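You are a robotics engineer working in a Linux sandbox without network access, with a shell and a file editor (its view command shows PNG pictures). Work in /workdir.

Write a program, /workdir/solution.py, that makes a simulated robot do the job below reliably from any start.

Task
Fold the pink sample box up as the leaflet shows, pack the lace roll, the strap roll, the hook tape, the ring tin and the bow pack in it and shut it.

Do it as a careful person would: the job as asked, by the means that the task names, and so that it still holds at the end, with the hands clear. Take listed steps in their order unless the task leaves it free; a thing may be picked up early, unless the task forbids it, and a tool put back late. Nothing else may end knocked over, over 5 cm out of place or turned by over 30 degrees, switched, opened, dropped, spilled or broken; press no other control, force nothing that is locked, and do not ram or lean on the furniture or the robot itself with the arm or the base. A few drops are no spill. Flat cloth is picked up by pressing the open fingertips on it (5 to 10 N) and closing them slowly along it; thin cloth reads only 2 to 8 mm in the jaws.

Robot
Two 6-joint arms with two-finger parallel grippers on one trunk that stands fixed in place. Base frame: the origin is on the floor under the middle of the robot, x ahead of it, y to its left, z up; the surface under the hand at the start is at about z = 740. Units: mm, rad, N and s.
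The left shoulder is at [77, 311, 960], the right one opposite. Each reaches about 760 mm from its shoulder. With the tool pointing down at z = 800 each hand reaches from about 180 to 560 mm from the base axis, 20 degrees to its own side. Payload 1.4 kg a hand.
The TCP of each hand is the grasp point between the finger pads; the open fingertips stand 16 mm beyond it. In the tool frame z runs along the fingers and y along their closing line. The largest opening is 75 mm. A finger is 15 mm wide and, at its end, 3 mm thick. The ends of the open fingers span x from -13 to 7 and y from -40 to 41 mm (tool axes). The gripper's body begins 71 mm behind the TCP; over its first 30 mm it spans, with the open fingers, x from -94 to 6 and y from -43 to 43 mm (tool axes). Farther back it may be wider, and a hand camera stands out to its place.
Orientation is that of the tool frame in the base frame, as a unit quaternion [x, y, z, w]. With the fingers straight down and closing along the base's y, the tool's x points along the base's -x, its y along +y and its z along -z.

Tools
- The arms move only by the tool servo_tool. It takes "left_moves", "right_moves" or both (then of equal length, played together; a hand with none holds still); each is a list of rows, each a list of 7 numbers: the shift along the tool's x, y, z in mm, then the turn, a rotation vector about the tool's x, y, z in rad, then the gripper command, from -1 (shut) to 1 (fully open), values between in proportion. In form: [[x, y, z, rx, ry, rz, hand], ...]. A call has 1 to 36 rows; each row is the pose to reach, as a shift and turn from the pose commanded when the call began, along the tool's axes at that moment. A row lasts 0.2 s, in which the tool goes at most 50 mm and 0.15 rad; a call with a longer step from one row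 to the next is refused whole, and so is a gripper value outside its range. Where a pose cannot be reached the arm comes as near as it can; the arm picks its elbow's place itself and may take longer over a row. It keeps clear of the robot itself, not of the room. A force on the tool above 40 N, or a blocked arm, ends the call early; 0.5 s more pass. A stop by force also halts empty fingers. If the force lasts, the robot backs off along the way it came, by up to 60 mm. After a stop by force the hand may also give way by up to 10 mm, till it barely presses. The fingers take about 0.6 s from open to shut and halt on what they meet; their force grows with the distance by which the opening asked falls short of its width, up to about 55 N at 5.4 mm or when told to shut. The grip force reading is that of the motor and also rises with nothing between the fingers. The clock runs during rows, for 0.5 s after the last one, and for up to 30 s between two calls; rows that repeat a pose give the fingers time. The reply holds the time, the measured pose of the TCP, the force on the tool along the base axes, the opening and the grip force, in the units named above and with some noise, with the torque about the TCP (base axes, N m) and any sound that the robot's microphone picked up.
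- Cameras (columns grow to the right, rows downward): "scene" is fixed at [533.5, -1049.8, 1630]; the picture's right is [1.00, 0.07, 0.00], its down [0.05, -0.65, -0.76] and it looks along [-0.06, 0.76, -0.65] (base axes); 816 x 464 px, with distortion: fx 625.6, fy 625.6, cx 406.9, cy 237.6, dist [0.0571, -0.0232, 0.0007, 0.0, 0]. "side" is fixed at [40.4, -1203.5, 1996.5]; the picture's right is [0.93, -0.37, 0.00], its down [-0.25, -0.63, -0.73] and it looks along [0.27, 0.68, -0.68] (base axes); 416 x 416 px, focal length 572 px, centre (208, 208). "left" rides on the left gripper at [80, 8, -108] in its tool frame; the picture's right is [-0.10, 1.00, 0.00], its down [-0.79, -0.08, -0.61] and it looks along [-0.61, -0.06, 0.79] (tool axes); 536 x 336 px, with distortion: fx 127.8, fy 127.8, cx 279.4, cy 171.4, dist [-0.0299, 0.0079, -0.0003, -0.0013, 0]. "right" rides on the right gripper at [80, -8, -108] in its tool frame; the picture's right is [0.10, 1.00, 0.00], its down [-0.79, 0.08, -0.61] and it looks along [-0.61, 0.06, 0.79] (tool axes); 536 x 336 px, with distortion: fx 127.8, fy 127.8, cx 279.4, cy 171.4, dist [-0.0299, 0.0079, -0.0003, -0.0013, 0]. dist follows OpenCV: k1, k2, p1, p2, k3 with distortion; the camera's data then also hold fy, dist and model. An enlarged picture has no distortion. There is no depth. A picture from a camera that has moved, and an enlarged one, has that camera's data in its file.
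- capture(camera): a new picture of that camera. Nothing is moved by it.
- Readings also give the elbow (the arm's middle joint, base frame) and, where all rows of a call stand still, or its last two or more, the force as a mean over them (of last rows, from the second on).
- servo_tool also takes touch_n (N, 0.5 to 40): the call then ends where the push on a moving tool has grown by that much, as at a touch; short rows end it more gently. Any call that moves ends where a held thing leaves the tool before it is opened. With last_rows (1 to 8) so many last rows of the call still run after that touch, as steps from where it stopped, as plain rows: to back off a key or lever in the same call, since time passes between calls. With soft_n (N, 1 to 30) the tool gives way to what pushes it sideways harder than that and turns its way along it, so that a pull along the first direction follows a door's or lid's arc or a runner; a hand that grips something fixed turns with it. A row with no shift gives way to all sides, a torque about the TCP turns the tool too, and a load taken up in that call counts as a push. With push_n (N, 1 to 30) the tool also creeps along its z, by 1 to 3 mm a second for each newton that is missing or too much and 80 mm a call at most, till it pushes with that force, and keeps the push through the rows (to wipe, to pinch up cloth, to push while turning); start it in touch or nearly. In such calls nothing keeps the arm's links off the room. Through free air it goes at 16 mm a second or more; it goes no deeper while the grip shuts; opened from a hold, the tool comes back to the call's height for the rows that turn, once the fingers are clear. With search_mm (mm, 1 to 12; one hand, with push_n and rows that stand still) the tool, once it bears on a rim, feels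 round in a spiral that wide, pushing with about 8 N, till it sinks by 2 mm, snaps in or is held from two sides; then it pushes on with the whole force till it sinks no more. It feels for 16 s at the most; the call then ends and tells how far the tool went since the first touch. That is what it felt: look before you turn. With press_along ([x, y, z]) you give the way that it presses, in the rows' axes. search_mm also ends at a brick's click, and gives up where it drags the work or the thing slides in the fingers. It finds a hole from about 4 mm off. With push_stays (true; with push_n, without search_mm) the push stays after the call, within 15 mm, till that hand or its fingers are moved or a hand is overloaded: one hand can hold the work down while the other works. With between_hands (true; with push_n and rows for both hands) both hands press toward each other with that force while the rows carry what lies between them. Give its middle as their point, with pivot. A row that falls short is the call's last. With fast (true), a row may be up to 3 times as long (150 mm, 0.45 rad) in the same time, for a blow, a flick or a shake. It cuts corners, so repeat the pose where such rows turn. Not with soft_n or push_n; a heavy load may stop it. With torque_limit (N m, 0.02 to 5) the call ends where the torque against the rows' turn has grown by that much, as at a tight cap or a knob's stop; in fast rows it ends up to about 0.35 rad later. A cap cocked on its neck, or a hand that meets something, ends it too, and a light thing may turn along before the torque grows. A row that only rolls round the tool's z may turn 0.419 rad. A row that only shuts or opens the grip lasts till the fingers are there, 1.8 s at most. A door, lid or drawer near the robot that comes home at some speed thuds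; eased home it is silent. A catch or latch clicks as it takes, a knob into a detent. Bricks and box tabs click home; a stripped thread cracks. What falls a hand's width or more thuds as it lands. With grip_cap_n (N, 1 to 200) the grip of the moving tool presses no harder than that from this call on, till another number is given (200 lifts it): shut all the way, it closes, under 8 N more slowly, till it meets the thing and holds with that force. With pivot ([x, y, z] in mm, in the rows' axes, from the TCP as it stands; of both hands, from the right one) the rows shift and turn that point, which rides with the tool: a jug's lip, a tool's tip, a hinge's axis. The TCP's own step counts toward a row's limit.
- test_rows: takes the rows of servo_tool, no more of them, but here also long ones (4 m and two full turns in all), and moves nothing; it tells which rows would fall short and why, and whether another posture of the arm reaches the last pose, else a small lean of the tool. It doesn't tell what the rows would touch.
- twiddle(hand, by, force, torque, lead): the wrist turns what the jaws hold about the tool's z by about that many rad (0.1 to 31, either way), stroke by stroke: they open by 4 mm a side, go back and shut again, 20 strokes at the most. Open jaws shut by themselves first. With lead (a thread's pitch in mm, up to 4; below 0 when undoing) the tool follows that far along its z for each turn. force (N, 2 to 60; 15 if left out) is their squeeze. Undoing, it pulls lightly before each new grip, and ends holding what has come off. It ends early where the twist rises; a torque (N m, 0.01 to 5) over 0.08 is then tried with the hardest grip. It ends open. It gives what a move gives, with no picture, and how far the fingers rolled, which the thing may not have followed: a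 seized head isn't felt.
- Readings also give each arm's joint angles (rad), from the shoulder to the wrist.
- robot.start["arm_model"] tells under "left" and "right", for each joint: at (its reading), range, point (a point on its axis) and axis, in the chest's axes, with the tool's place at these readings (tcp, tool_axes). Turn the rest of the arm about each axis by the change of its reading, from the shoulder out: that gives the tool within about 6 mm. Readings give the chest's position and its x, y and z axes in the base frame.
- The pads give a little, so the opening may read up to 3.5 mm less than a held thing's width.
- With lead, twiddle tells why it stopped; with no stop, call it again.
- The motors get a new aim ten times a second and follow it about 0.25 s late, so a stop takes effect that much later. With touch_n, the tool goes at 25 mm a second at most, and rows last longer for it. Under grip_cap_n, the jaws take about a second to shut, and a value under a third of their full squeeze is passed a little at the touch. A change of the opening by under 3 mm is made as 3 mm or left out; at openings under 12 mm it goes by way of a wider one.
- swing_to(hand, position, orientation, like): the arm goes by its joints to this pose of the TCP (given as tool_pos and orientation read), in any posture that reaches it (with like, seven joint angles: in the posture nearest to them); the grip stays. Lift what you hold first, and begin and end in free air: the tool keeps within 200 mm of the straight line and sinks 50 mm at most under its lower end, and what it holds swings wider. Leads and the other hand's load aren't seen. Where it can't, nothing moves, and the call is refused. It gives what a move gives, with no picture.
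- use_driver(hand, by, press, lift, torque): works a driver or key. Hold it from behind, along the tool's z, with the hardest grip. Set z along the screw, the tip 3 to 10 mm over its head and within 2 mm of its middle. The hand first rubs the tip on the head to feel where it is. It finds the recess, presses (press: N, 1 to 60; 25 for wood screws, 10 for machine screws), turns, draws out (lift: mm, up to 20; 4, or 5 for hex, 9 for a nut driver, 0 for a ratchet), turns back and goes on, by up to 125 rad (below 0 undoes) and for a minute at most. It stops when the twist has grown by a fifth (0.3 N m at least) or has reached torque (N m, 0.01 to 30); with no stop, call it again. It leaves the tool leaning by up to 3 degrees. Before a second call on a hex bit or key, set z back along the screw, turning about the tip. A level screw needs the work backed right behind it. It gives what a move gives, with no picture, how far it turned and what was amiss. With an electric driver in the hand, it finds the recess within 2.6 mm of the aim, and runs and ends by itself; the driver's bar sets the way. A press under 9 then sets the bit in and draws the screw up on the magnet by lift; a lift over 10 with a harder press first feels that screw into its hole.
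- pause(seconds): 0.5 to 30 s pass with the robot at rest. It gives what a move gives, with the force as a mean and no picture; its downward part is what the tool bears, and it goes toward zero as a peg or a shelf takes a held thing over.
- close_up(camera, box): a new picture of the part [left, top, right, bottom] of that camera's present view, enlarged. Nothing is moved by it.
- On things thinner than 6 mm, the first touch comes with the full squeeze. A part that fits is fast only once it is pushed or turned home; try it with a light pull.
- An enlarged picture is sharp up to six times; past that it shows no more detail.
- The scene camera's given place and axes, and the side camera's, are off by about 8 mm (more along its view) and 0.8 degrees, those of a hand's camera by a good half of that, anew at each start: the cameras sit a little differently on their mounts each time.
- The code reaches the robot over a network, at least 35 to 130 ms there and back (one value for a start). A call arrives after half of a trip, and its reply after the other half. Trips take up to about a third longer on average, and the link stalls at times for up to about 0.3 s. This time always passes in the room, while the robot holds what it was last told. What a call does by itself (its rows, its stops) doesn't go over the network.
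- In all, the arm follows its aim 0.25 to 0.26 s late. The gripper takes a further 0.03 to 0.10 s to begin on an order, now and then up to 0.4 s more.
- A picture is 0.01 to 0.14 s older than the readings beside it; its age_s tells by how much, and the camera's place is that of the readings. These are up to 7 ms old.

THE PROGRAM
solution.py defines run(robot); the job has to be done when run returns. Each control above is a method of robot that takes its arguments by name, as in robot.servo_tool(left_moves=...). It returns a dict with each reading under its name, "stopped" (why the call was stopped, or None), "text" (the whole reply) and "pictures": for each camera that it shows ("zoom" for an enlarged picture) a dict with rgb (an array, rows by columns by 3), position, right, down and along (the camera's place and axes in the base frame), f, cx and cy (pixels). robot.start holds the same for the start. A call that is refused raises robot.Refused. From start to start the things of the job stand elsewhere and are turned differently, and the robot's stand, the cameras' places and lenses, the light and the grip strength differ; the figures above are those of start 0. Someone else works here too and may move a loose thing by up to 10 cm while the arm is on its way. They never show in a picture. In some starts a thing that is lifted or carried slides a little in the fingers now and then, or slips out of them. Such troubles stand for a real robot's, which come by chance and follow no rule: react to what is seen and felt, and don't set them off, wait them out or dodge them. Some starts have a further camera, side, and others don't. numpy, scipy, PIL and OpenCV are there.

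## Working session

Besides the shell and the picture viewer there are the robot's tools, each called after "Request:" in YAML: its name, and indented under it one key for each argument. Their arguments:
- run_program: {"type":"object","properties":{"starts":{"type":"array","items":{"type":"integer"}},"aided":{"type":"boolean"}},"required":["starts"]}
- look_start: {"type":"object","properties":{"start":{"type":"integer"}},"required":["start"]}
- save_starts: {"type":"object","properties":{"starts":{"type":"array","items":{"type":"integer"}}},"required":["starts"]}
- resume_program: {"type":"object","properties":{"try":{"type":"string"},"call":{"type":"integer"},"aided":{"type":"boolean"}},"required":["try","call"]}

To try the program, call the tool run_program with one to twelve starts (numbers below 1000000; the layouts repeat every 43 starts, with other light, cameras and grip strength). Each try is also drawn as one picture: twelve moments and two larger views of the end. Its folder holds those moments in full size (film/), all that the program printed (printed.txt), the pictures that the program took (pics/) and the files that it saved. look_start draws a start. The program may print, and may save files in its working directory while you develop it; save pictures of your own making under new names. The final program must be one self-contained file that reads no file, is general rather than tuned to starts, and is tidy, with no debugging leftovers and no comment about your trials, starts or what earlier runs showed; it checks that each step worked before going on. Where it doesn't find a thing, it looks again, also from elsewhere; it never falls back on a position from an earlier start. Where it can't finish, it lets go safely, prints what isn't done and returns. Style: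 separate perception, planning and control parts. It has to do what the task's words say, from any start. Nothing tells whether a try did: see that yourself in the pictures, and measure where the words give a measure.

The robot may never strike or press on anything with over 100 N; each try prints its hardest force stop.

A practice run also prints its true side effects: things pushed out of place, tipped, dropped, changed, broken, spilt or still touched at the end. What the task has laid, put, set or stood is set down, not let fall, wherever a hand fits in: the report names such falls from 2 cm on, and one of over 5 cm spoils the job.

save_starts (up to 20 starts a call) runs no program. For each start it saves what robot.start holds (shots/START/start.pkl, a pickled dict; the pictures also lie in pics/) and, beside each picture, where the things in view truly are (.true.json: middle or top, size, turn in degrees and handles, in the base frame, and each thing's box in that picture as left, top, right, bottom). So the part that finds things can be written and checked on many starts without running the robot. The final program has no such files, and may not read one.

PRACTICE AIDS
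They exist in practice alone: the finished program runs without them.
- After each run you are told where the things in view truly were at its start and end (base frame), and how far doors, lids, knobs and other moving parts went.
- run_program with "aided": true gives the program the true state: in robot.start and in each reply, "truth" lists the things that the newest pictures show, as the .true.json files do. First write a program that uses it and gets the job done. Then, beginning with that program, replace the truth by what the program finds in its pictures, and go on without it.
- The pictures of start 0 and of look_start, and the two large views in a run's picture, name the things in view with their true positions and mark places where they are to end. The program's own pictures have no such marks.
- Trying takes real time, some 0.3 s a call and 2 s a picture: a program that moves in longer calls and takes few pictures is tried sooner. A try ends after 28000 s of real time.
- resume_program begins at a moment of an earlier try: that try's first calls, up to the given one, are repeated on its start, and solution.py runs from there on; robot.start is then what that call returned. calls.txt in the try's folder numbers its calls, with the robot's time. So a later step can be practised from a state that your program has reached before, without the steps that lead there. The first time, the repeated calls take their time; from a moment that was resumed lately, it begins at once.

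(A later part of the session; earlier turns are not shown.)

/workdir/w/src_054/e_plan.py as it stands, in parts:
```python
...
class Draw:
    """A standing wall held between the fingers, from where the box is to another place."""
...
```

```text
truly, parts that move: pink sample box right front ear turns from 90 (shut) to 0 (open) degrees: -0 at the start, -26.4 to 142.9 on the way, 89.6 at the end; pink sample box right side turns from 90 (shut) to 0 (open) degrees: 0 at the start, 0 to 147.7 on the way, 90.3 at the end; pink sample box front wall turns from 90 (shut) to 0 (open) degrees: -0 at the start, -0.9 to 91.1 on the way, 89.3 at the end; pink sample box wall top turns from 90 (shut) to 0 (open) degrees: -0 at the start, -0 to 97.6 on the way, 87.9 at the end; pink sample box inner wall turns from 90 (shut) to 0 (open) degrees: 0 at the start, -0.1 to 110 on the way, 91.2 at the end; pink sample box right back ear turns from 90 (shut) to 0 (open) degrees: 0 at the start, -26.8 to 153.3 on the way, 89.4 at the end; pink sample box back wall turns from 90 (shut) to 0 (open) degrees: -0 at the start, -0.4 to 90.6 on the way, 87.3 at the end; pink sample box left front ear turns from 90 (shut) to 0 (open) degrees: -0 at the start, -28.2 to 142.2 on the way, 89.6 at the end
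creasing the right side: a move fell short: stopped in row 6 (left hand): the force on the tool passed its limit at 40 N (the readings are from after the stop); the commanded pose is now the measured one; trying again
packing the ring tin: the box has been moved; trying again
The box is folded, packed and shut.

start 82: the program ran to its end; ended at 1819 s after 980 calls; force stops 0; side effects: none; picture: runs/101_start82/film.png
truly, at the start (base frame, mm): pink sample box middle [428.0, 92.0, 741.0], turned 38.0 degrees; lace roll middle [501.0, 367.0, 752.0], turned 124.0 degrees; pink sample box inside top [427.0, 93.0, 743.0], turned 38.0 degrees; strap roll middle [397.0, 472.0, 749.0], turned 15.0 degrees; hook tape middle [367.0, -314.0, 754.0], turned 119.0 degrees; ring tin middle [557.0, -327.0, 750.0], turned -93.0 degrees; bow pack middle [704.0, -152.0, 751.0], turned 63.0 degrees; pink sample box left back ear middle [267.0, 96.0, 741.0], turned to 0.0 degrees (shut 90.0, open 0.0); pink sample box back wall middle [364.0, 174.0, 741.0], turned to -0.0 degrees (shut 90.0, open 0.0); pink sample box left lid wing middle [211.0, 183.0, 741.0], turned to 0.0 degrees (shut 90.0, open 0.0); pink sample box lid middle [302.0, 251.0, 741.0], turned to -0.0 degrees (shut 90.0, open 0.0); pink sample box left side middle [331.0, 15.0, 741.0], turned to 0.0 degrees (shut 90.0, open 0.0); pink sample box lid flap middle [244.0, 326.0, 741.0], turned to 0.0 degrees (shut 90.0, open 0.0); pink sample box right lid wing middle [390.0, 324.0, 741.0], turned to 0.0 degrees (shut 90.0, open 0.0); pink sample box right back ear middle [461.0, 250.0, 741.0], turned to 0.0 degrees (shut 90.0, open 0.0); pink sample box right side middle [526.0, 168.0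, 741.0], turned to 0.0 degrees (shut 90.0, open 0.0)
truly, at the end (base frame, mm): pink sample box middle [423.0, -84.0, 741.0], turned 10.0 degrees; lace roll middle [362.0, -56.0, 755.0], turned 35.0 degrees; pink sample box inside top [423.0, -83.0, 743.0], turned 10.0 degrees; strap roll middle [469.0, -36.0, 752.0], turned -75.0 degrees; hook tape middle [378.0, -121.0, 757.0], turned -71.0 degrees; ring tin middle [425.0, -84.0, 753.0], turned -102.0 degrees; bow pack middle [481.0, -106.0, 754.0], turned 10.0 degrees; pink sample box left front ear middle [365.0, -174.0, 764.0], turned to 89.6 degrees (shut 90.0, open 0.0); pink sample box wall top middle [437.0, -162.0, 787.0], turned to 83.2 degrees (shut 90.0, open 0.0); pink sample box front wall middle [437.0, -165.0, 764.0], turned to 89.4 degrees (shut 90.0, open 0.0); pink sample box inner wall middle [436.0, -158.0, 765.0], turned to 95.8 degrees (shut 90.0, open 0.0); pink sample box left side middle [323.0, -102.0, 764.0], turned to 89.3 degrees (shut 90.0, open 0.0); pink sample box lid flap middle [435.0, -154.0, 767.0], turned to 86.3 degrees (shut 90.0, open 0.0); pink sample box left lid wing middle [328.0, -97.0, 769.0], turned to 93.6 degrees (shut 90.0, open 0.0); pink sample box lid middle [422.0, -77.0, 786.0], turned to 93.2 degrees (shut 90.0, open 0.0); pink sample box right front ear middle [509.0, -149.0, 764.0], turned to 89.6 degrees (shut 90.0, open 0.0)
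truly, parts that move: pink sample box left back ear turns from 90 (shut) to 0 (open) degrees: 0 at the start, -27.7 to 153.1 on the way, 90 at the end; pink sample box back wall turns from 90 (shut) to 0 (open) degrees: -0 at the start, -1 to 90.6 on the way, 87.8 at the end; pink sample box left lid wing turns from 90 (shut) to 0 (open) degrees: 0 at the start, 0 to 166.1 on the way, 93.6 at the end; pink sample box lid turns from 90 (shut) to 0 (open) degrees: -0 at the start, -0.6 to 93.2 on the way, 93.2 at the end; pink sample box left side turns from 90 (shut) to 0 (open) degrees: 0 at the start, 0 to 147.9 on the way, 89.3 at the end; pink sample box lid flap turns from 90 (shut) to 0 (open) degrees: 0 at the start, 0 to 116.7 on the way, 86.3 at the end; pink sample box right lid wing turns from 90 (shut) to 0 (open) degrees: 0 at the start, 0 to 166.7 on the way, 93.9 at the end; pink sample box right back ear turns from 90 (shut) to 0 (open) degrees: 0 at the start, -27.8 to 147.4 on the way, 90.1 at the end
The box is folded, packed and shut.

start 85: the program ran to its end; ended at 1926 s after 1070 calls; force stops 1, the hardest at 40 N; side effects: none; picture: runs/101_start85/film.png
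truly, at the start (base frame, mm): pink sample box middle [482.0, 161.0, 741.0], turned 171.0 degrees; lace roll middle [440.0, 420.0, 752.0], turned 69.0 degrees; pink sample box inside top [482.0, 159.0, 743.0], turned 171.0 degrees; strap roll middle [563.0, 429.0, 749.0], turned 40.0 degrees; hook tape middle [390.0, -374.0, 754.0], turned -89.0 degrees; ring tin middle [433.0, -227.0, 750.0], turned -7.0 degrees; bow pack middle [492.0, -387.0, 751.0], turned 166.0 degrees; pink sample box right lid wing middle [336.0, -25.0, 741.0], turned to 0.0 degrees (shut 90.0, open 0.0); pink sample box lid flap middle [434.0, -133.0, 741.0], turned to 0.0 degrees (shut 90.0, open 0.0); pink sample box lid middle [449.0, -40.0, 741.0], turned to 0.0 degrees (shut 90.0, open 0.0); pink sample box right side middle [359.0, 181.0, 741.0], turned to 0.0 degrees (shut 90.0, open 0.0); pink sample box right back ear middle [343.0, 78.0, 741.0], turned to 0.0 degrees (shut 90.0, open 0.0); pink sample box right front ear middle [376.0, 286.0, 741.0], turned to -0.0 degrees (shut 90.0, open 0.0); pink sample box back wall middle [465.0, 58.0, 741.0], turned to -0.0 degrees (shut 90.0, open 0.0); pink sample box left lid wing middle [562.0, -61.0, 741.0], turned to 0.0 degrees (shut 90.0, open 0.0); pink sample box front wall middle [498.0, 264.0, 741.0], turned to -0.0 degrees (shut 90.0, open 0.0)
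truly, at the end (base frame, mm): pink sample box middle [477.0, 48.0, 741.0], turned 171.0 degrees; lace roll middle [428.0, 89.0, 755.0], turned 100.0 degrees; pink sample box inside top [477.0, 46.0, 743.0], turned 171.0 degrees; strap roll middle [535.0, 65.0, 752.0], turned 151.0 degrees; hook tape middle [526.0, 6.0, 757.0], turned 42.0 degrees; ring tin middle [480.0, 74.0, 753.0], turned 66.0 degrees; bow pack middle [418.0, 22.0, 754.0], turned 171.0 degrees; pink sample box right front ear middle [417.0, 137.0, 764.0], turned to 89.6 degrees (shut 90.0, open 0.0); pink sample box wall top middle [489.0, 125.0, 787.0], turned to 80.2 degrees (shut 90.0, open 0.0); pink sample box front wall middle [490.0, 129.0, 764.0], turned to 89.4 degrees (shut 90.0, open 0.0); pink sample box right side middle [377.0, 63.0, 764.0], turned to 89.6 degrees (shut 90.0, open 0.0); pink sample box inner wall middle [489.0, 122.0, 766.0], turned to 98.7 degrees (shut 90.0, open 0.0); pink sample box lid flap middle [488.0, 117.0, 768.0], turned to 86.6 degrees (shut 90.0, open 0.0); pink sample box right lid wing middle [382.0, 58.0, 769.0], turned to 94.3 degrees (shut 90.0, open 0.0)
truly, parts that move: pink sample box right lid wing turns from 90 (shut) to 0 (open) degrees: 0 at the start, 0 to 166.5 on the way, 94.3 at the end; pink sample box lid flap turns from 90 (shut) to 0 (open) degrees: 0 at the start, 0 to 124.6 on the way, 86.6 at the end; pink sample box lid turns from 90 (shut) to 0 (open) degrees: 0 at the start, -0.7 to 93 on the way, 93 at the end; pink sample box right side turns from 90 (shut) to 0 (open) degrees: 0 at the start, 0 to 146.2 on the way, 89.6 at the end; pink sample box right back ear turns from 90 (shut) to 0 (open) degrees: 0 at the start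, -22.6 to 146.4 on the way, 89.4 at the end; pink sample box right front ear turns from 90 (shut) to 0 (open) degrees: -0 at the start, -22.3 to 142 on the way, 89.6 at the end; pink sample box back wall turns from 90 (shut) to 0 (open) degrees: -0 at the start, -1 to 90.6 on the way, 87.2 at the end; pink sample box left lid wing turns from 90 (shut) to 0 (open) degrees: 0 at the start, 0 to 166.1 on the way, 93.8 at the end
bending up the left side: a move fell short: stopped in row 3 (left hand): the force on the tool passed its limit at 40 N (the readings are from after the stop); the commanded pose is now the measured one; trying again
The box is folded, packed and shut.

start 150: the program ran to its end; ended at 2167 s after 1211 calls; force stops 1, the hardest at 40 N; side effects: none; picture: runs/101_start150/film.png
truly, at the start (base frame, mm): pink sample box middle [298.0, 187.0, 741.0], turned -173.0 degrees; lace roll middle [258.0, 454.0, 752.0], turned -117.0 degrees; pink sample box inside top [298.0, 185.0, 743.0], turned -173.0 degrees; strap roll middle [477.0, 378.0, 749.0], turned 24.0 degrees; hook tape middle [327.0, -234.0, 754.0], turned 71.0 degrees; ring tin middle [476.0, -129.0, 750.0], turned -45.0 degrees; bow pack middle [239.0, -217.0, 751.0], turned -36.0 degrees; pink sample box wall top middle [282.0, 316.0, 741.0], turned to -0.0 degrees (shut 90.0, open 0.0); pink sample box inner wall middle [279.0, 341.0, 741.0], turned to 0.0 degrees (shut 90.0, open 0.0); pink sample box front wall middle [286.0, 290.0, 741.0], turned to -0.0 degrees (shut 90.0, open 0.0); pink sample box left front ear middle [408.0, 307.0, 741.0], turned to -0.0 degrees (shut 90.0, open 0.0); pink sample box left side middle [421.0, 202.0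, 741.0], turned to 0.0 degrees (shut 90.0, open 0.0); pink sample box right front ear middle [162.0, 278.0, 741.0], turned to -0.0 degrees (shut 90.0, open 0.0); pink sample box right side middle [175.0, 172.0, 741.0], turned to 0.0 degrees (shut 90.0, open 0.0); pink sample box back wall middle [310.0, 83.0, 741.0], turned to -0.0 degrees (shut 90.0, open 0.0); pink sample box left back ear middle [433.0, 99.0, 741.0], turned to 0.0 degrees (shut 90.0, open 0.0)
truly, at the end (base frame, mm): pink sample box middle [386.0, -28.0, 742.0], turned -147.0 degrees; lace roll middle [258.0, 454.0, 752.0], turned -117.0 degrees; pink sample box inside top [387.0, -29.0, 743.0], turned -147.0 degrees; strap roll middle [477.0, 378.0, 749.0], turned 24.0 degrees; hook tape middle [275.0, -286.0, 754.0], turned 91.0 degrees; ring tin middle [272.0, -198.0, 750.0], turned 176.0 degrees; bow pack middle [311.0, -378.0, 751.0], turned 48.0 degrees; pink sample box right back ear middle [366.0, -140.0, 766.0], turned to 78.9 degrees (shut 90.0, open 0.0); pink sample box inner wall middle [307.0, 96.0, 764.0], turned to 1.3 degrees (shut 90.0, open 0.0); pink sample box right lid wing middle [402.0, -263.0, 742.0], turned to 0.2 degrees (shut 90.0, open 0.0); pink sample box right side middle [300.0, -84.0, 764.0], turned to 85.1 degrees (shut 90.0, open 0.0); pink sample box left front ear middle [405.0, 83.0, 766.0], turned to 81.1 degrees (shut 90.0, open 0.0); pink sample box wall top middle [316.0, 81.0, 747.0], turned to 39.5 degrees (shut 90.0, open 0.0); pink sample box back wall middle [443.0, -115.0, 742.0], turned to -0.0 degrees (shut 90.0, open 0.0); pink sample box front wall middle [330.0, 60.0, 743.0], turned to 3.6 degrees (shut 90.0, open 0.0); pink sample box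 lid middle [497.0, -198.0, 741.0], turned to 0.0 degrees (shut 90.0, open 0.0)
truly, parts that move: pink sample box wall top turns from 90 (shut) to 0 (open) degrees: -0 at the start, -0.2 to 49.5 on the way, 39.5 at the end; pink sample box inner wall turns from 90 (shut) to 0 (open) degrees: 0 at the start, -0.1 to 14.2 on the way, 1.3 at the end; pink sample box front wall turns from 90 (shut) to 0 (open) degrees: -0 at the start, -2.1 to 4.6 on the way, 3.6 at the end; pink sample box left front ear turns from 90 (shut) to 0 (open) degrees: -0 at the start, -27.9 to 142.7 on the way, 81.1 at the end; pink sample box left side turns from 90 (shut) to 0 (open) degrees: 0 at the start, 0 to 148.5 on the way, 85.4 at the end; pink sample box right front ear turns from 90 (shut) to 0 (open) degrees: -0 at the start, -18.7 to 142.8 on the way, 80.5 at the end; pink sample box right side turns from 90 (shut) to 0 (open) degrees: 0 at the start, 0 to 144.5 on the way, 85.1 at the end; pink sample box back wall turns from 90 (shut) to 0 (open) degrees: -0 at the start, -0.5 to 0.5 on the way, -0 at the end
bending up the left side: a move fell short: stopped in row 9 (right hand): the arm was blocked (hand on something outside); the commanded pose is now the measured one; trying again
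bending up the left side: a move fell short: stopped in row 3 (right hand): the force on the tool passed its limit at 40 N (the readings are from after the stop); the commanded pose is now the measured one; trying again
locking the front wall: the wall has got away; trying again
locking the front wall: the wall has got away; trying again
locking the front wall: the wall has got away; trying again
locking the front wall: the wall has got away; trying again
locking the front wall: the wall has got away; trying again
locking the front wall: the wall has got away; trying again
Not done: locking the front wall and what comes after it (it does not stay as it should).
```

```bash
cd /workdir; cp solution.py w/final_101.py; ls runs/101_start150 runs/101_start150/film; ls runs/101_start150/pics | wc -l; ls -la --time-style=full-iso runs/101_start*/film.png | awk '{print $7,$9}'
```

```text
runs/101_start150:
calls.txt
film
film.png
pics
printed.txt
solution.py

runs/101_start150/film:
00_0s.png
01_48s.png
02_127s.png
03_203s.png
04_316s.png
05_485s.png
06_738s.png
07_911s.png
08_1125s.png
09_1390s.png
10_1908s.png
11_2167s.png
418
00:00:00.000000000 runs/101_start150/film.png
00:00:00.000000000 runs/101_start43/film.png
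00:00:00.000000000 runs/101_start44/film.png
00:00:00.000000000 runs/101_start45/film.png
00:00:00.000000000 runs/101_start46/film.png
00:00:00.000000000 runs/101_start47/film.png
00:00:00.000000000 runs/101_start48/film.png
00:00:00.000000000 runs/101_start49/film.png
00:00:00.000000000 runs/101_start75/film.png
00:00:00.000000000 runs/101_start77/film.png
00:00:00.000000000 runs/101_start82/film.png
00:00:00.000000000 runs/101_start85/film.png
```

View /workdir/runs/101_start150/film.png

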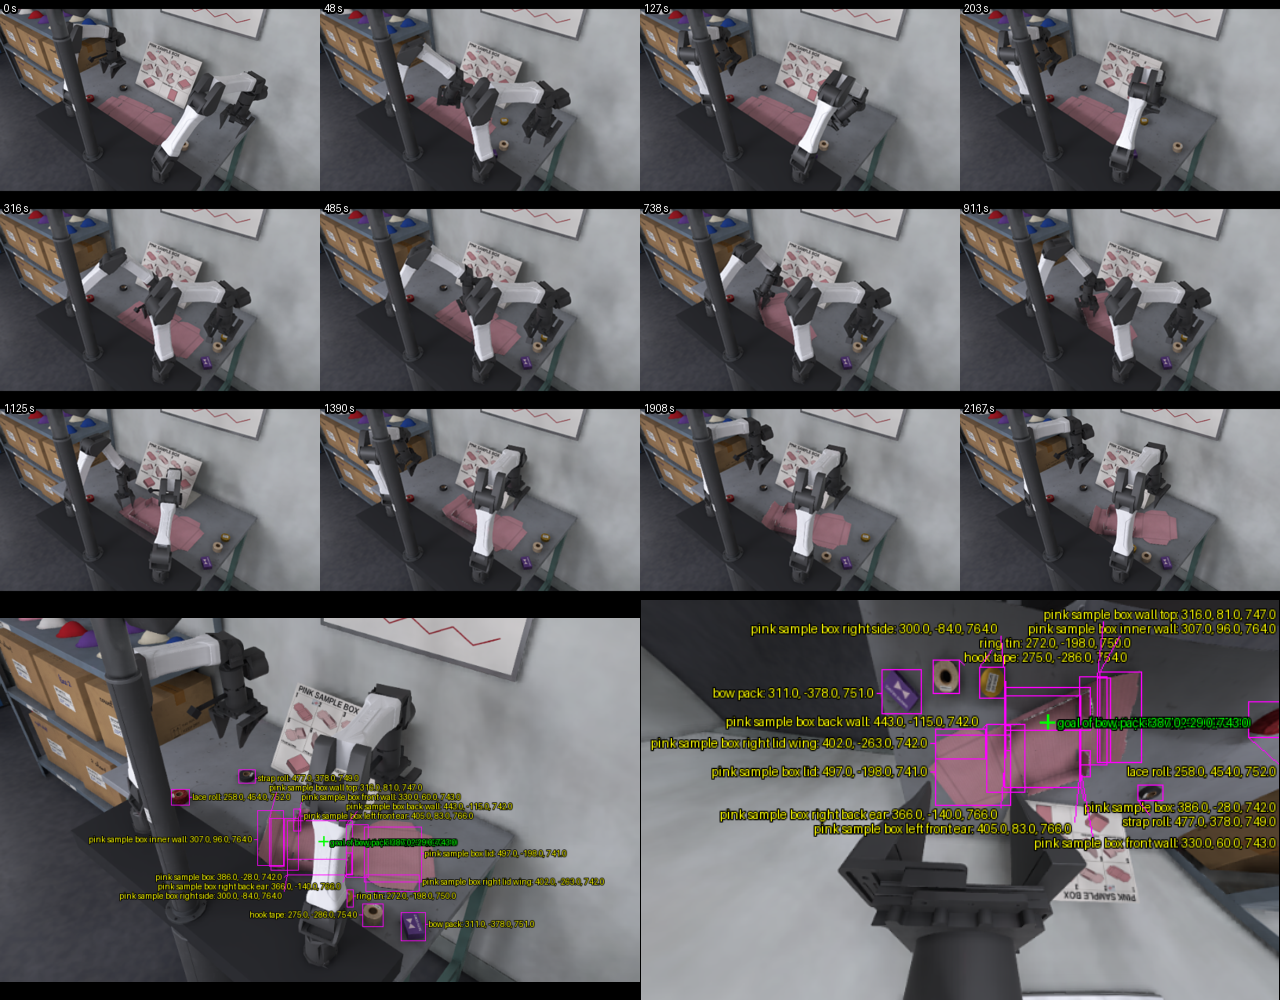

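```bash
cd /workdir; python3 - <<'E'
from PIL import Image, ImageDraw
import glob
S=[43,44,45,46,47,48,49,75,77,82,85]
M=Image.new('RGB',(4*440,3*330))
for i,s in enumerate(S):
    f=sorted(glob.glob('runs/101_start%d/film/*.png'%s))[-1]; im=Image.open(f).convert('RGB'); w,h=im.size
    im=im.crop((int(w*.22),int(h*.2),int(w*.8),int(h*.97))).resize((440,330),Image.LANCZOS); ImageDraw.Draw(im).text((4,4),str(s),fill='yellow'); M.paste(im,(i%4*440,i//4*330))
M.save('w/ends_101.png')
E
ls runs/101_start150/pics | tail -12; tail -60 runs/101_start150/calls.txt | cut -c1-160
```

```text
945_zoom.json
945_zoom.png
950_zoom.json
950_zoom.png
962_zoom.json
962_zoom.png
966_zoom.json
966_zoom.png
974_zoom.json
974_zoom.png
991_zoom.json
991_zoom.png
1152 2065.0 s close_up
1153 2065.1 s close_up
1154 2065.2 s close_up
1155 2082.1 s servo_tool
1156 2085.5 s servo_tool
1157 2086.7 s pause
1158 2086.8 s close_up
1159 2088.4 s servo_tool
1160 2091.7 s servo_tool
1161 2095.3 s servo_tool
1162 2096.5 s pause
1163 2096.6 s close_up
1164 2098.1 s servo_tool
1165 2099.3 s servo_tool
1166 2100.5 s servo_tool
1167 2101.7 s servo_tool
1168 2109.5 s servo_tool
1169 2111.5 s servo_tool
1170 2113.3 s servo_tool
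1171 2114.5 s servo_tool
1172 2116.5 s servo_tool
1173 2117.7 s servo_tool
1174 2121.8 s servo_tool
1175 2123.0 s pause
1176 2123.1 s close_up
1177 2125.1 s servo_tool
1178 2126.2 s servo_tool
1179 2127.6 s servo_tool
1180 2128.8 s servo_tool
1181 2129.6 s servo_tool
1182 2130.6 s servo_tool
1183 2131.4 s servo_tool
1184 2132.2 s servo_tool
1185 2133.3 s servo_tool
1186 2135.3 s servo_tool
1187 2136.5 s pause
1188 2136.6 s close_up
1189 2142.0 s servo_tool
1190 2144.7 s servo_tool
1191 2145.9 s pause
1192 2146.0 s close_up
1193 2149.9 s servo_tool
1194 2152.3 s servo_tool
1195 2153.5 s pause
1196 2153.6 s close_up
1197 2153.7 s close_up
1198 2153.8 s close_up
1199 2156.4 s servo_tool
1200 2157.6 s pause
1201 2157.7 s close_up
1202 2157.8 s close_up
1203 2157.9 s close_up
1204 2159.9 s servo_tool
1205 2160.9 s servo_tool
1206 2162.1 s servo_tool
1207 2163.3 s servo_tool
1208 2164.1 s servo_tool
1209 2165.0 s servo_tool
1210 2165.8 s servo_tool
1211 2166.6 s servo_tool
```

View /workdir/w/ends_101.png

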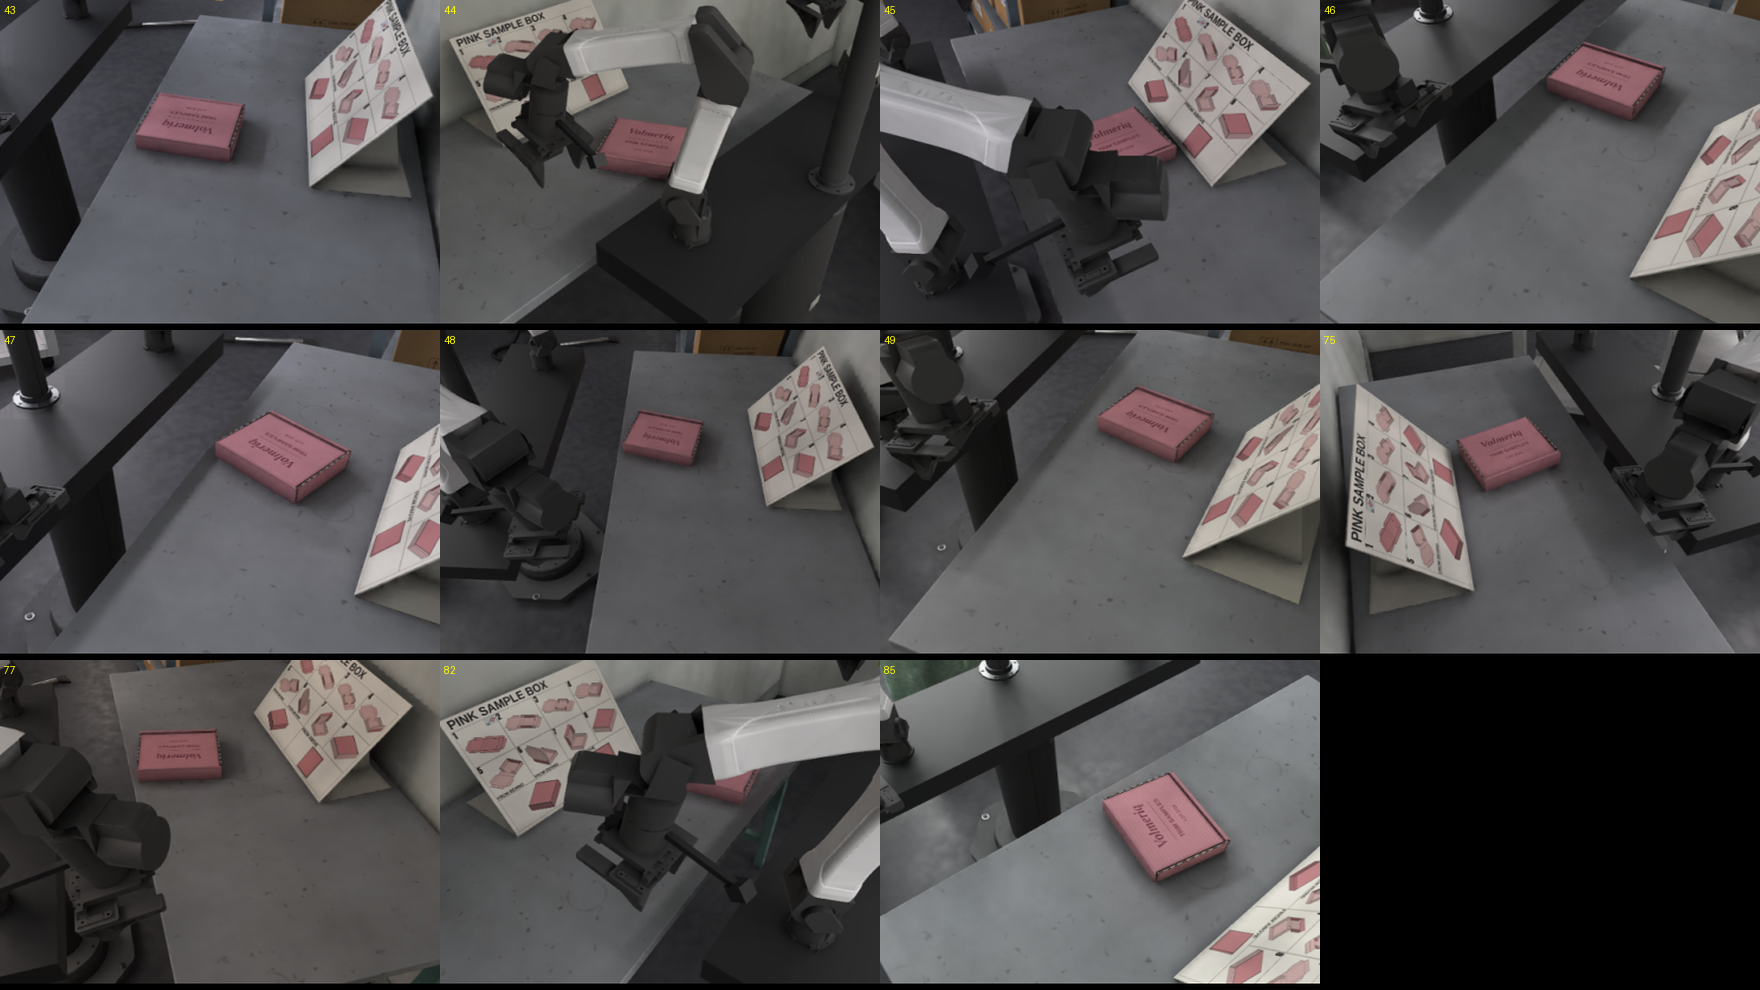

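```bash
cd /workdir; python3 - <<'E'
from PIL import Image, ImageDraw
import glob,os
def shots(s): return sorted(glob.glob('runs/101_start%d/pics/*.png'%s),key=lambda f:int(os.path.basename(f).split('_')[0]))
L=shots(45)[-3:]+shots(82)[-3:]
t={int(l.split()[0]):float(l.split()[1]) for l in open('runs/101_start150/calls.txt') if l.split() and l.split()[0].isdigit()}
F=[f for f in shots(150) if 1050<t.get(int(os.path.basename(f).split('_')[0]),0)<1420]
print(len(F)); L+=F[::max(1,len(F)//18)][:18]
M=Image.new('RGB',(6*320,4*260))
for i,f in enumerate(L):
    im=Image.open(f).convert('RGB'); im.thumbnail((320,260)); n=int(os.path.basename(f).split('_')[0])
    ImageDraw.Draw(im).text((4,4),f.split('_start')[1].split('/')[0]+' #%d'%n+(' %ds'%t[n] if '150' in f.split('/')[1] else ''),fill='yellow'); M.paste(im,(i%6*320,i//6*260))
M.save('w/m.png')
E
grep -n "has got away" -B32 -A22 n/f_skills.py | cut -c1-170 | head -120
```

```text
22
233-
234-    # -- folding with two hands --
235-
236-    def fold_ear(self, roll, hold):
237-        rig, arm, side = self.rig, roll.arm, PANELS[roll.name].parent
238-        self.hold_down(hold)
239-        carton = self.approach(arm, lambda carton: roll.entry(carton, 45))
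240-        rig.move({arm: [roll.entry(carton)]}, step=15)
241-        self.clasp(arm, roll.aim(carton, roll.first), 20)
242-        self.eyes.expect([{roll.name: angle, side: carton.folds[side]} for angle in (85, 65, 45)] + [{}], [8, 3])
243-        rig.move({arm: [roll.aim(carton, angle) for angle in np.linspace(roll.first, roll.last, 8)]}, step=10, hold=15)
244-        rig.move({arm: [roll.aim(carton, angle) for angle in (135, 115, 100, 90)]}, step=12)
245-        rig.grip(arm, 20, hold=2)
246-        self.rise(arm)
247-        self.rise(hold.arm)
248-        self.inspect(arm, [roll.name])
249-
250-    def stand_front(self, roll, hold):
251-        """Stand the front wall up by its strip and catch it between the fingers."""
252-        rig, arm = self.rig, roll.arm
253-        self.hold_down(hold)
254-        carton = self.approach(arm, lambda carton: shifted_aim(roll.aim(carton, roll.from_rest(carton)[0]), 8 * Z), 0.8)
255-        self.eyes.expect([dict(zip(roll.PANELS, angles))
256-                          for angles in ((86, 84, 10, 95, 95), (86, 70, 5, 95, 95), *roll.FALLEN)] + [{}], [6, 8, 4, 5, 5])
257-        steps = roll.from_rest(carton)
258-        rig.move({arm: [roll.aim(carton, step) for step in steps]}, step=6, grip_cap_n=20)
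259-        catch = roll.NARROW if steps[-1] in roll.CARRY else roll.CATCH
260-        for first, last, rows in zip(steps[-1:] + catch, catch, (7, 3, 3)):
261-            rig.knead(arm, [roll.aim(carton, step) for step in np.linspace(first, last, rows + 1)[1:]], step=8)
262-        self.rise(hold.arm)
263-        self.park(hold.arm)
264-        if self.look(arm).folds["front wall"] < 65:
265:            raise Trouble("the wall has got away")
266-        return carton
267-
268-    def roll_front(self, roll, hold):
269-        """Stand the front wall up and roll its strip over the ears, till the fingers have the double wall between them."""
270-        rig, arm = self.rig, roll.arm
271-        carton = self.stand_front(roll, hold)
272-        self.eyes.expect([dict(zip(roll.PANELS + ("left side", "right side"), angles))
273-                          for angles in ((90, 84, 96, 90, 90, 89, 89), *roll.FALLEN[3:6])], 4)
274-        for step in roll.ROLL:
275-            rig.knead(arm, [roll.aim(carton, step)], step=8)
276-        if arm.tip()[2] > self.room.height + 28:
277-            raise Trouble("the strip has caught on an ear")
278-        for squeeze in (25, 40):
279-            if arm.width > 14:
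280-                rig.knead(arm, [roll.aim(carton, (12, 10, 0, 15, 0, 1), 0)], step=8, hold=4, grip_cap_n=squeeze)
281-        return carton
282-
283-    def straddle_front(self, roll):
284-        """Go down over a front wall that stands by itself."""
285-        self.park(self.rig.other(roll.arm))
286-        carton = self.approach(roll.arm, lambda carton: roll.aim(carton, (19, 60, 0, 30, 0, 0)), 1)
287-        self.rig.move({roll.arm: [roll.aim(carton, (19, 12, 0, 30, 0, 0))]}, step=12, hold=1)
```

View /workdir/w/m.png

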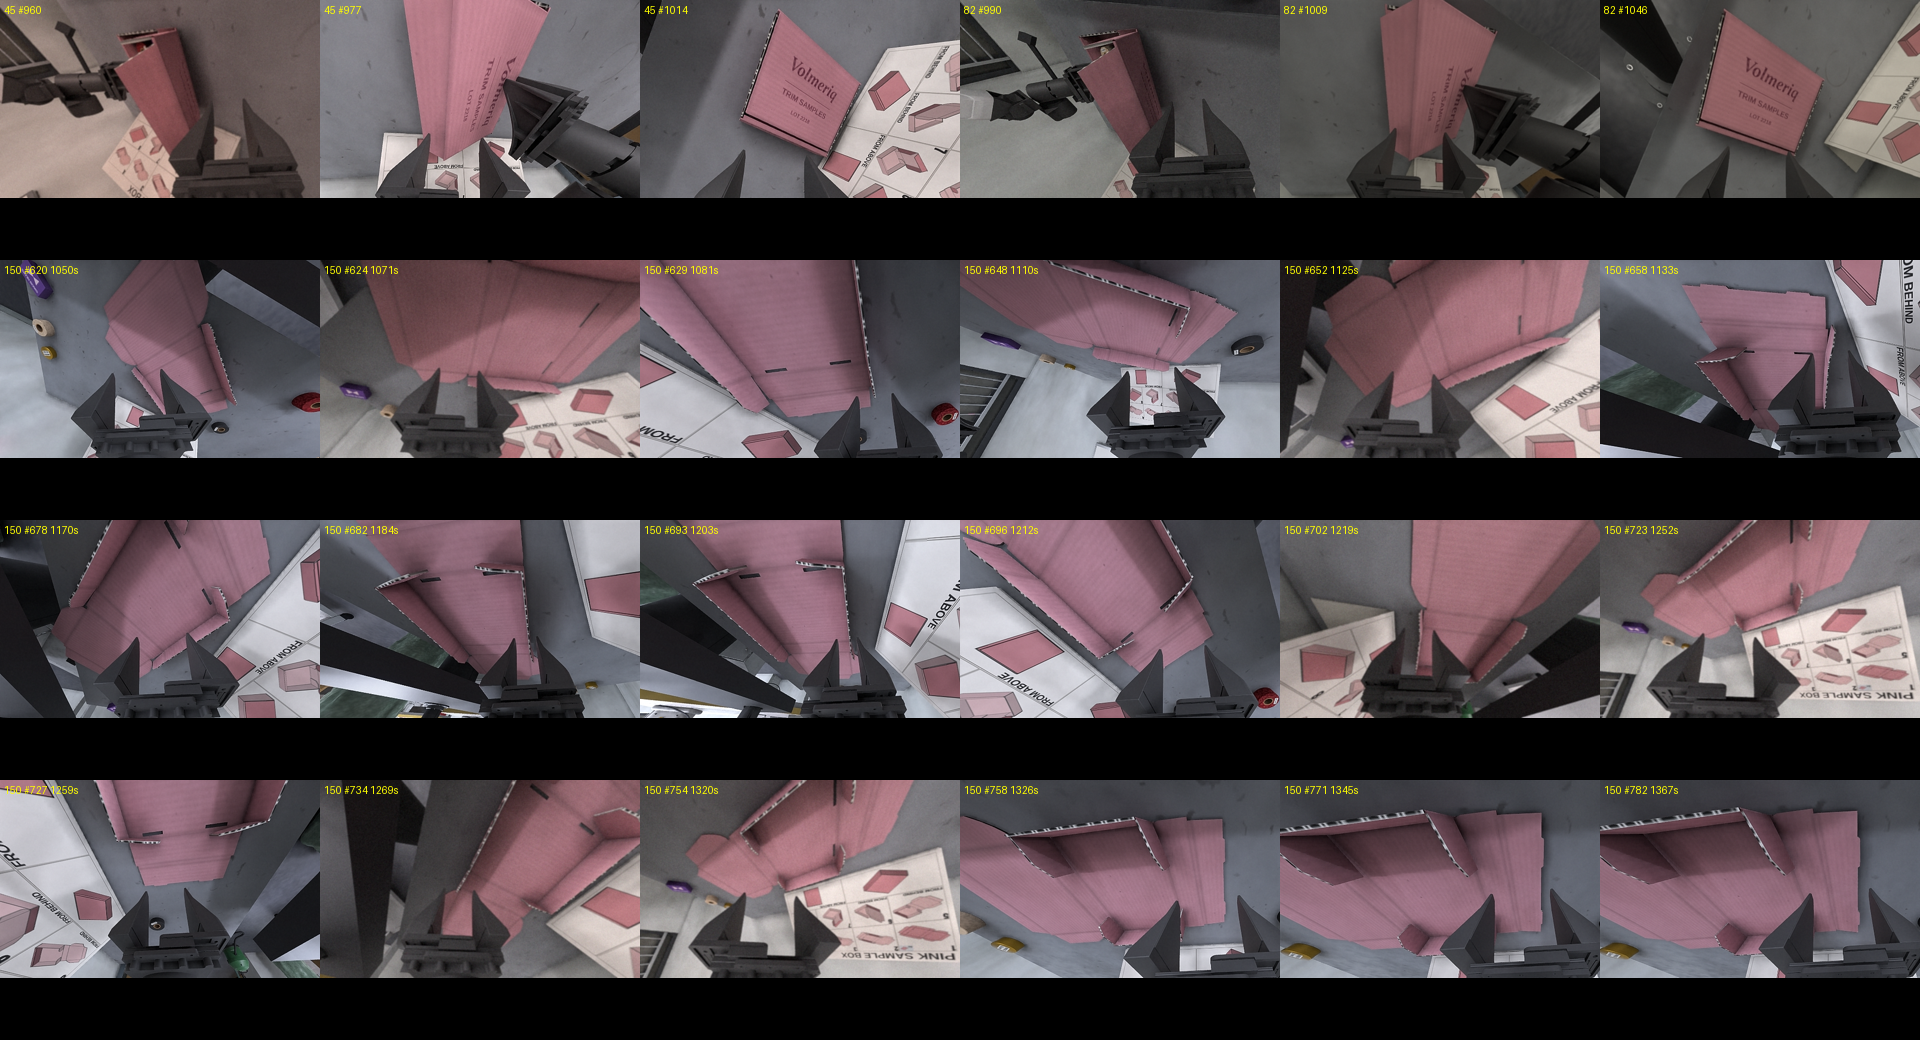

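```bash
cd /workdir; python3 - <<'E'
from PIL import Image, ImageDraw
import glob,os
def shots(s): return sorted(glob.glob('runs/101_start%d/pics/*.png'%s),key=lambda f:int(os.path.basename(f).split('_')[0]))
t={int(l.split()[0]):float(l.split()[1]) for l in open('runs/101_start150/calls.txt') if l.split() and l.split()[0].isdigit()}
F=[f for f in shots(150) if int(os.path.basename(f).split('_')[0])>782]
print(len(F)); L=F[:30]
M=Image.new('RGB',(5*384,6*240))
for i,f in enumerate(L):
    im=Image.open(f).convert('RGB'); im.thumbnail((384,240)); n=int(os.path.basename(f).split('_')[0])
    ImageDraw.Draw(im).text((4,4),'#%d'%n,fill='yellow'); M.paste(im,(i%5*384,i//5*240))
M.save('w/m.png')
E
grep -n "class FrontRoll" -A62 n/e_moves.py | cut -c1-170
```

```text
87
```

View /workdir/w/m.png

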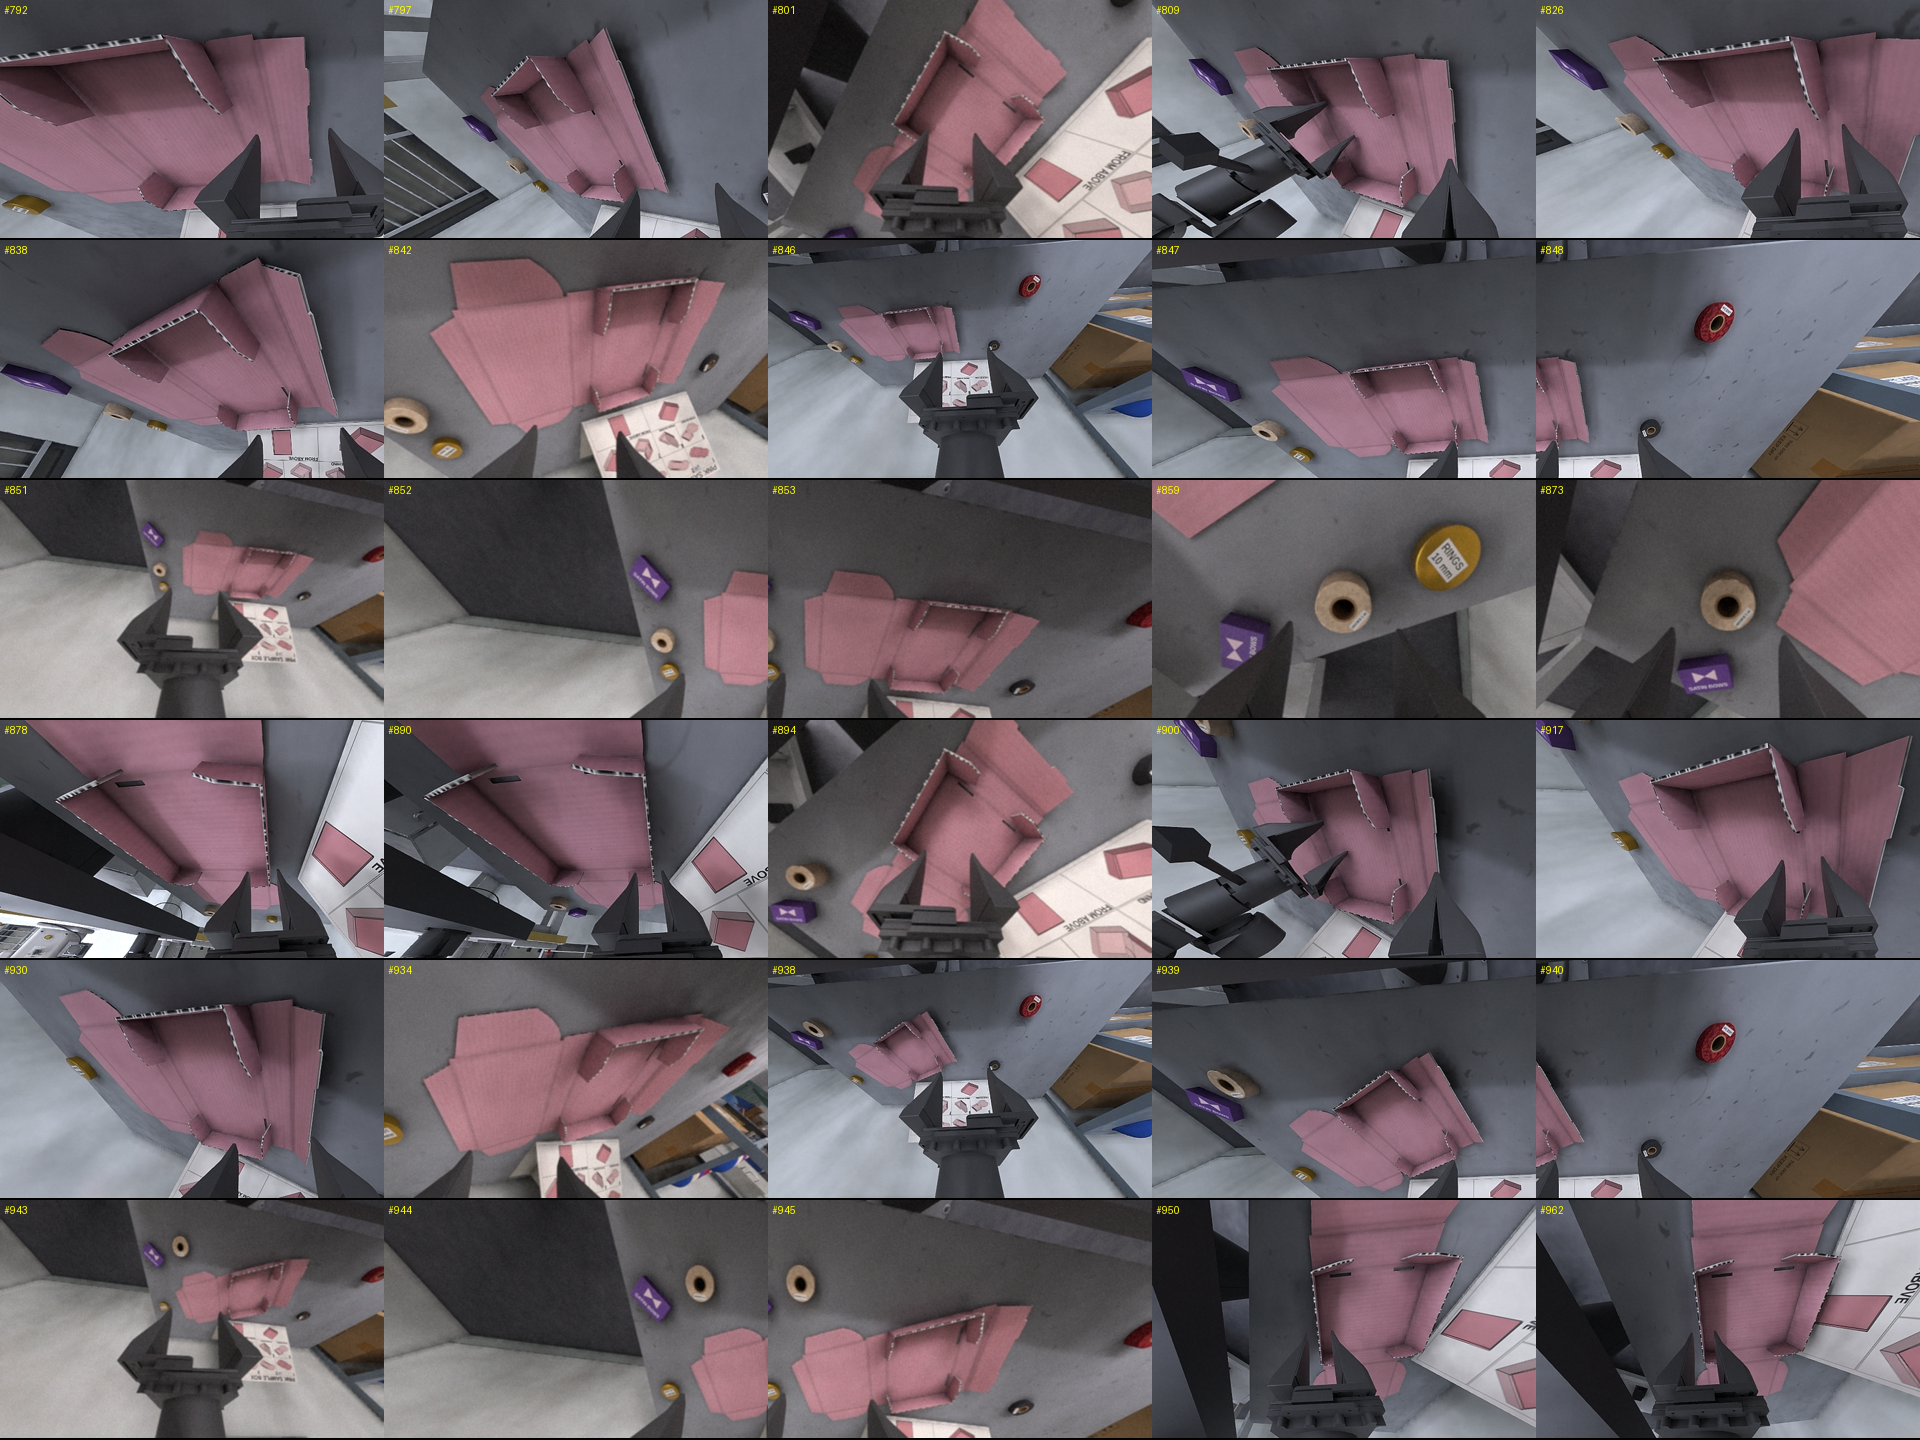

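```bash
cd /workdir; cmp solution.py runs/101_start43/solution.py && echo same file; python3 - <<'E'
import numpy as np
E={43:((451,-8,179),[(393,-43),(506,24),(398,23),(454,-8),(509,-45)]),44:((374,74,-153),[(440,69),(311,77),(407,125),(365,97),(342,19)]),
45:((475,-57,6),[(421,-100),(520,-18),(532,-83),(474,-56),(414,-29)]),46:((358,93,-179),[(300,122),(413,58),(409,124),(358,118),(303,56)]),
47:((422,136,159),[(357,123),(383,184),(484,144),(419,136),(461,84)]),48:((453,76,167),[(515,97),(392,55),(408,120),(448,75),(499,29)]),
49:((472,43,165),[(428,91),(532,62),(517,-3),(479,32),(411,26)]),75:((392,2,-170),[(343,-41),(437,44),(330,26),(393,2),(455,-20)]),
77:((450,132,169),[(393,109),(404,176),(507,153),(451,132),(496,85)]),82:((423,-84,10),[(362,-56),(469,-36),(378,-121),(425,-84),(481,-106)]),
85:((477,48,171),[(428,89),(535,65),(526,6),(480,74),(418,22)])}
for s,((x,y,a),P) in E.items():
    a=np.radians(a); d=(np.array(P)-[x,y])@np.array([[np.cos(a),-np.sin(a)],[np.sin(a),np.cos(a)]]); print(s,'farthest middle from box centre (half size 100 x 80):',abs(d).max(0).round())
E
```

```text
same file
43 farthest middle from box centre (half size 100 x 80): [59. 36.]
44 farthest middle from box centre (half size 100 x 80): [57. 34.]
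45 farthest middle from box centre (half size 100 x 80): [58. 37.]
46 farthest middle from box centre (half size 100 x 80): [57. 36.]
47 farthest middle from box centre (half size 100 x 80): [56. 35.]
48 farthest middle from box centre (half size 100 x 80): [56. 35.]
49 farthest middle from box centre (half size 100 x 80): [55. 35.]
75 farthest middle from box centre (half size 100 x 80): [58. 34.]
77 farthest middle from box centre (half size 100 x 80): [54. 37.]
82 farthest middle from box centre (half size 100 x 80): [55. 39.]
85 farthest middle from box centre (half size 100 x 80): [55. 35.]
```

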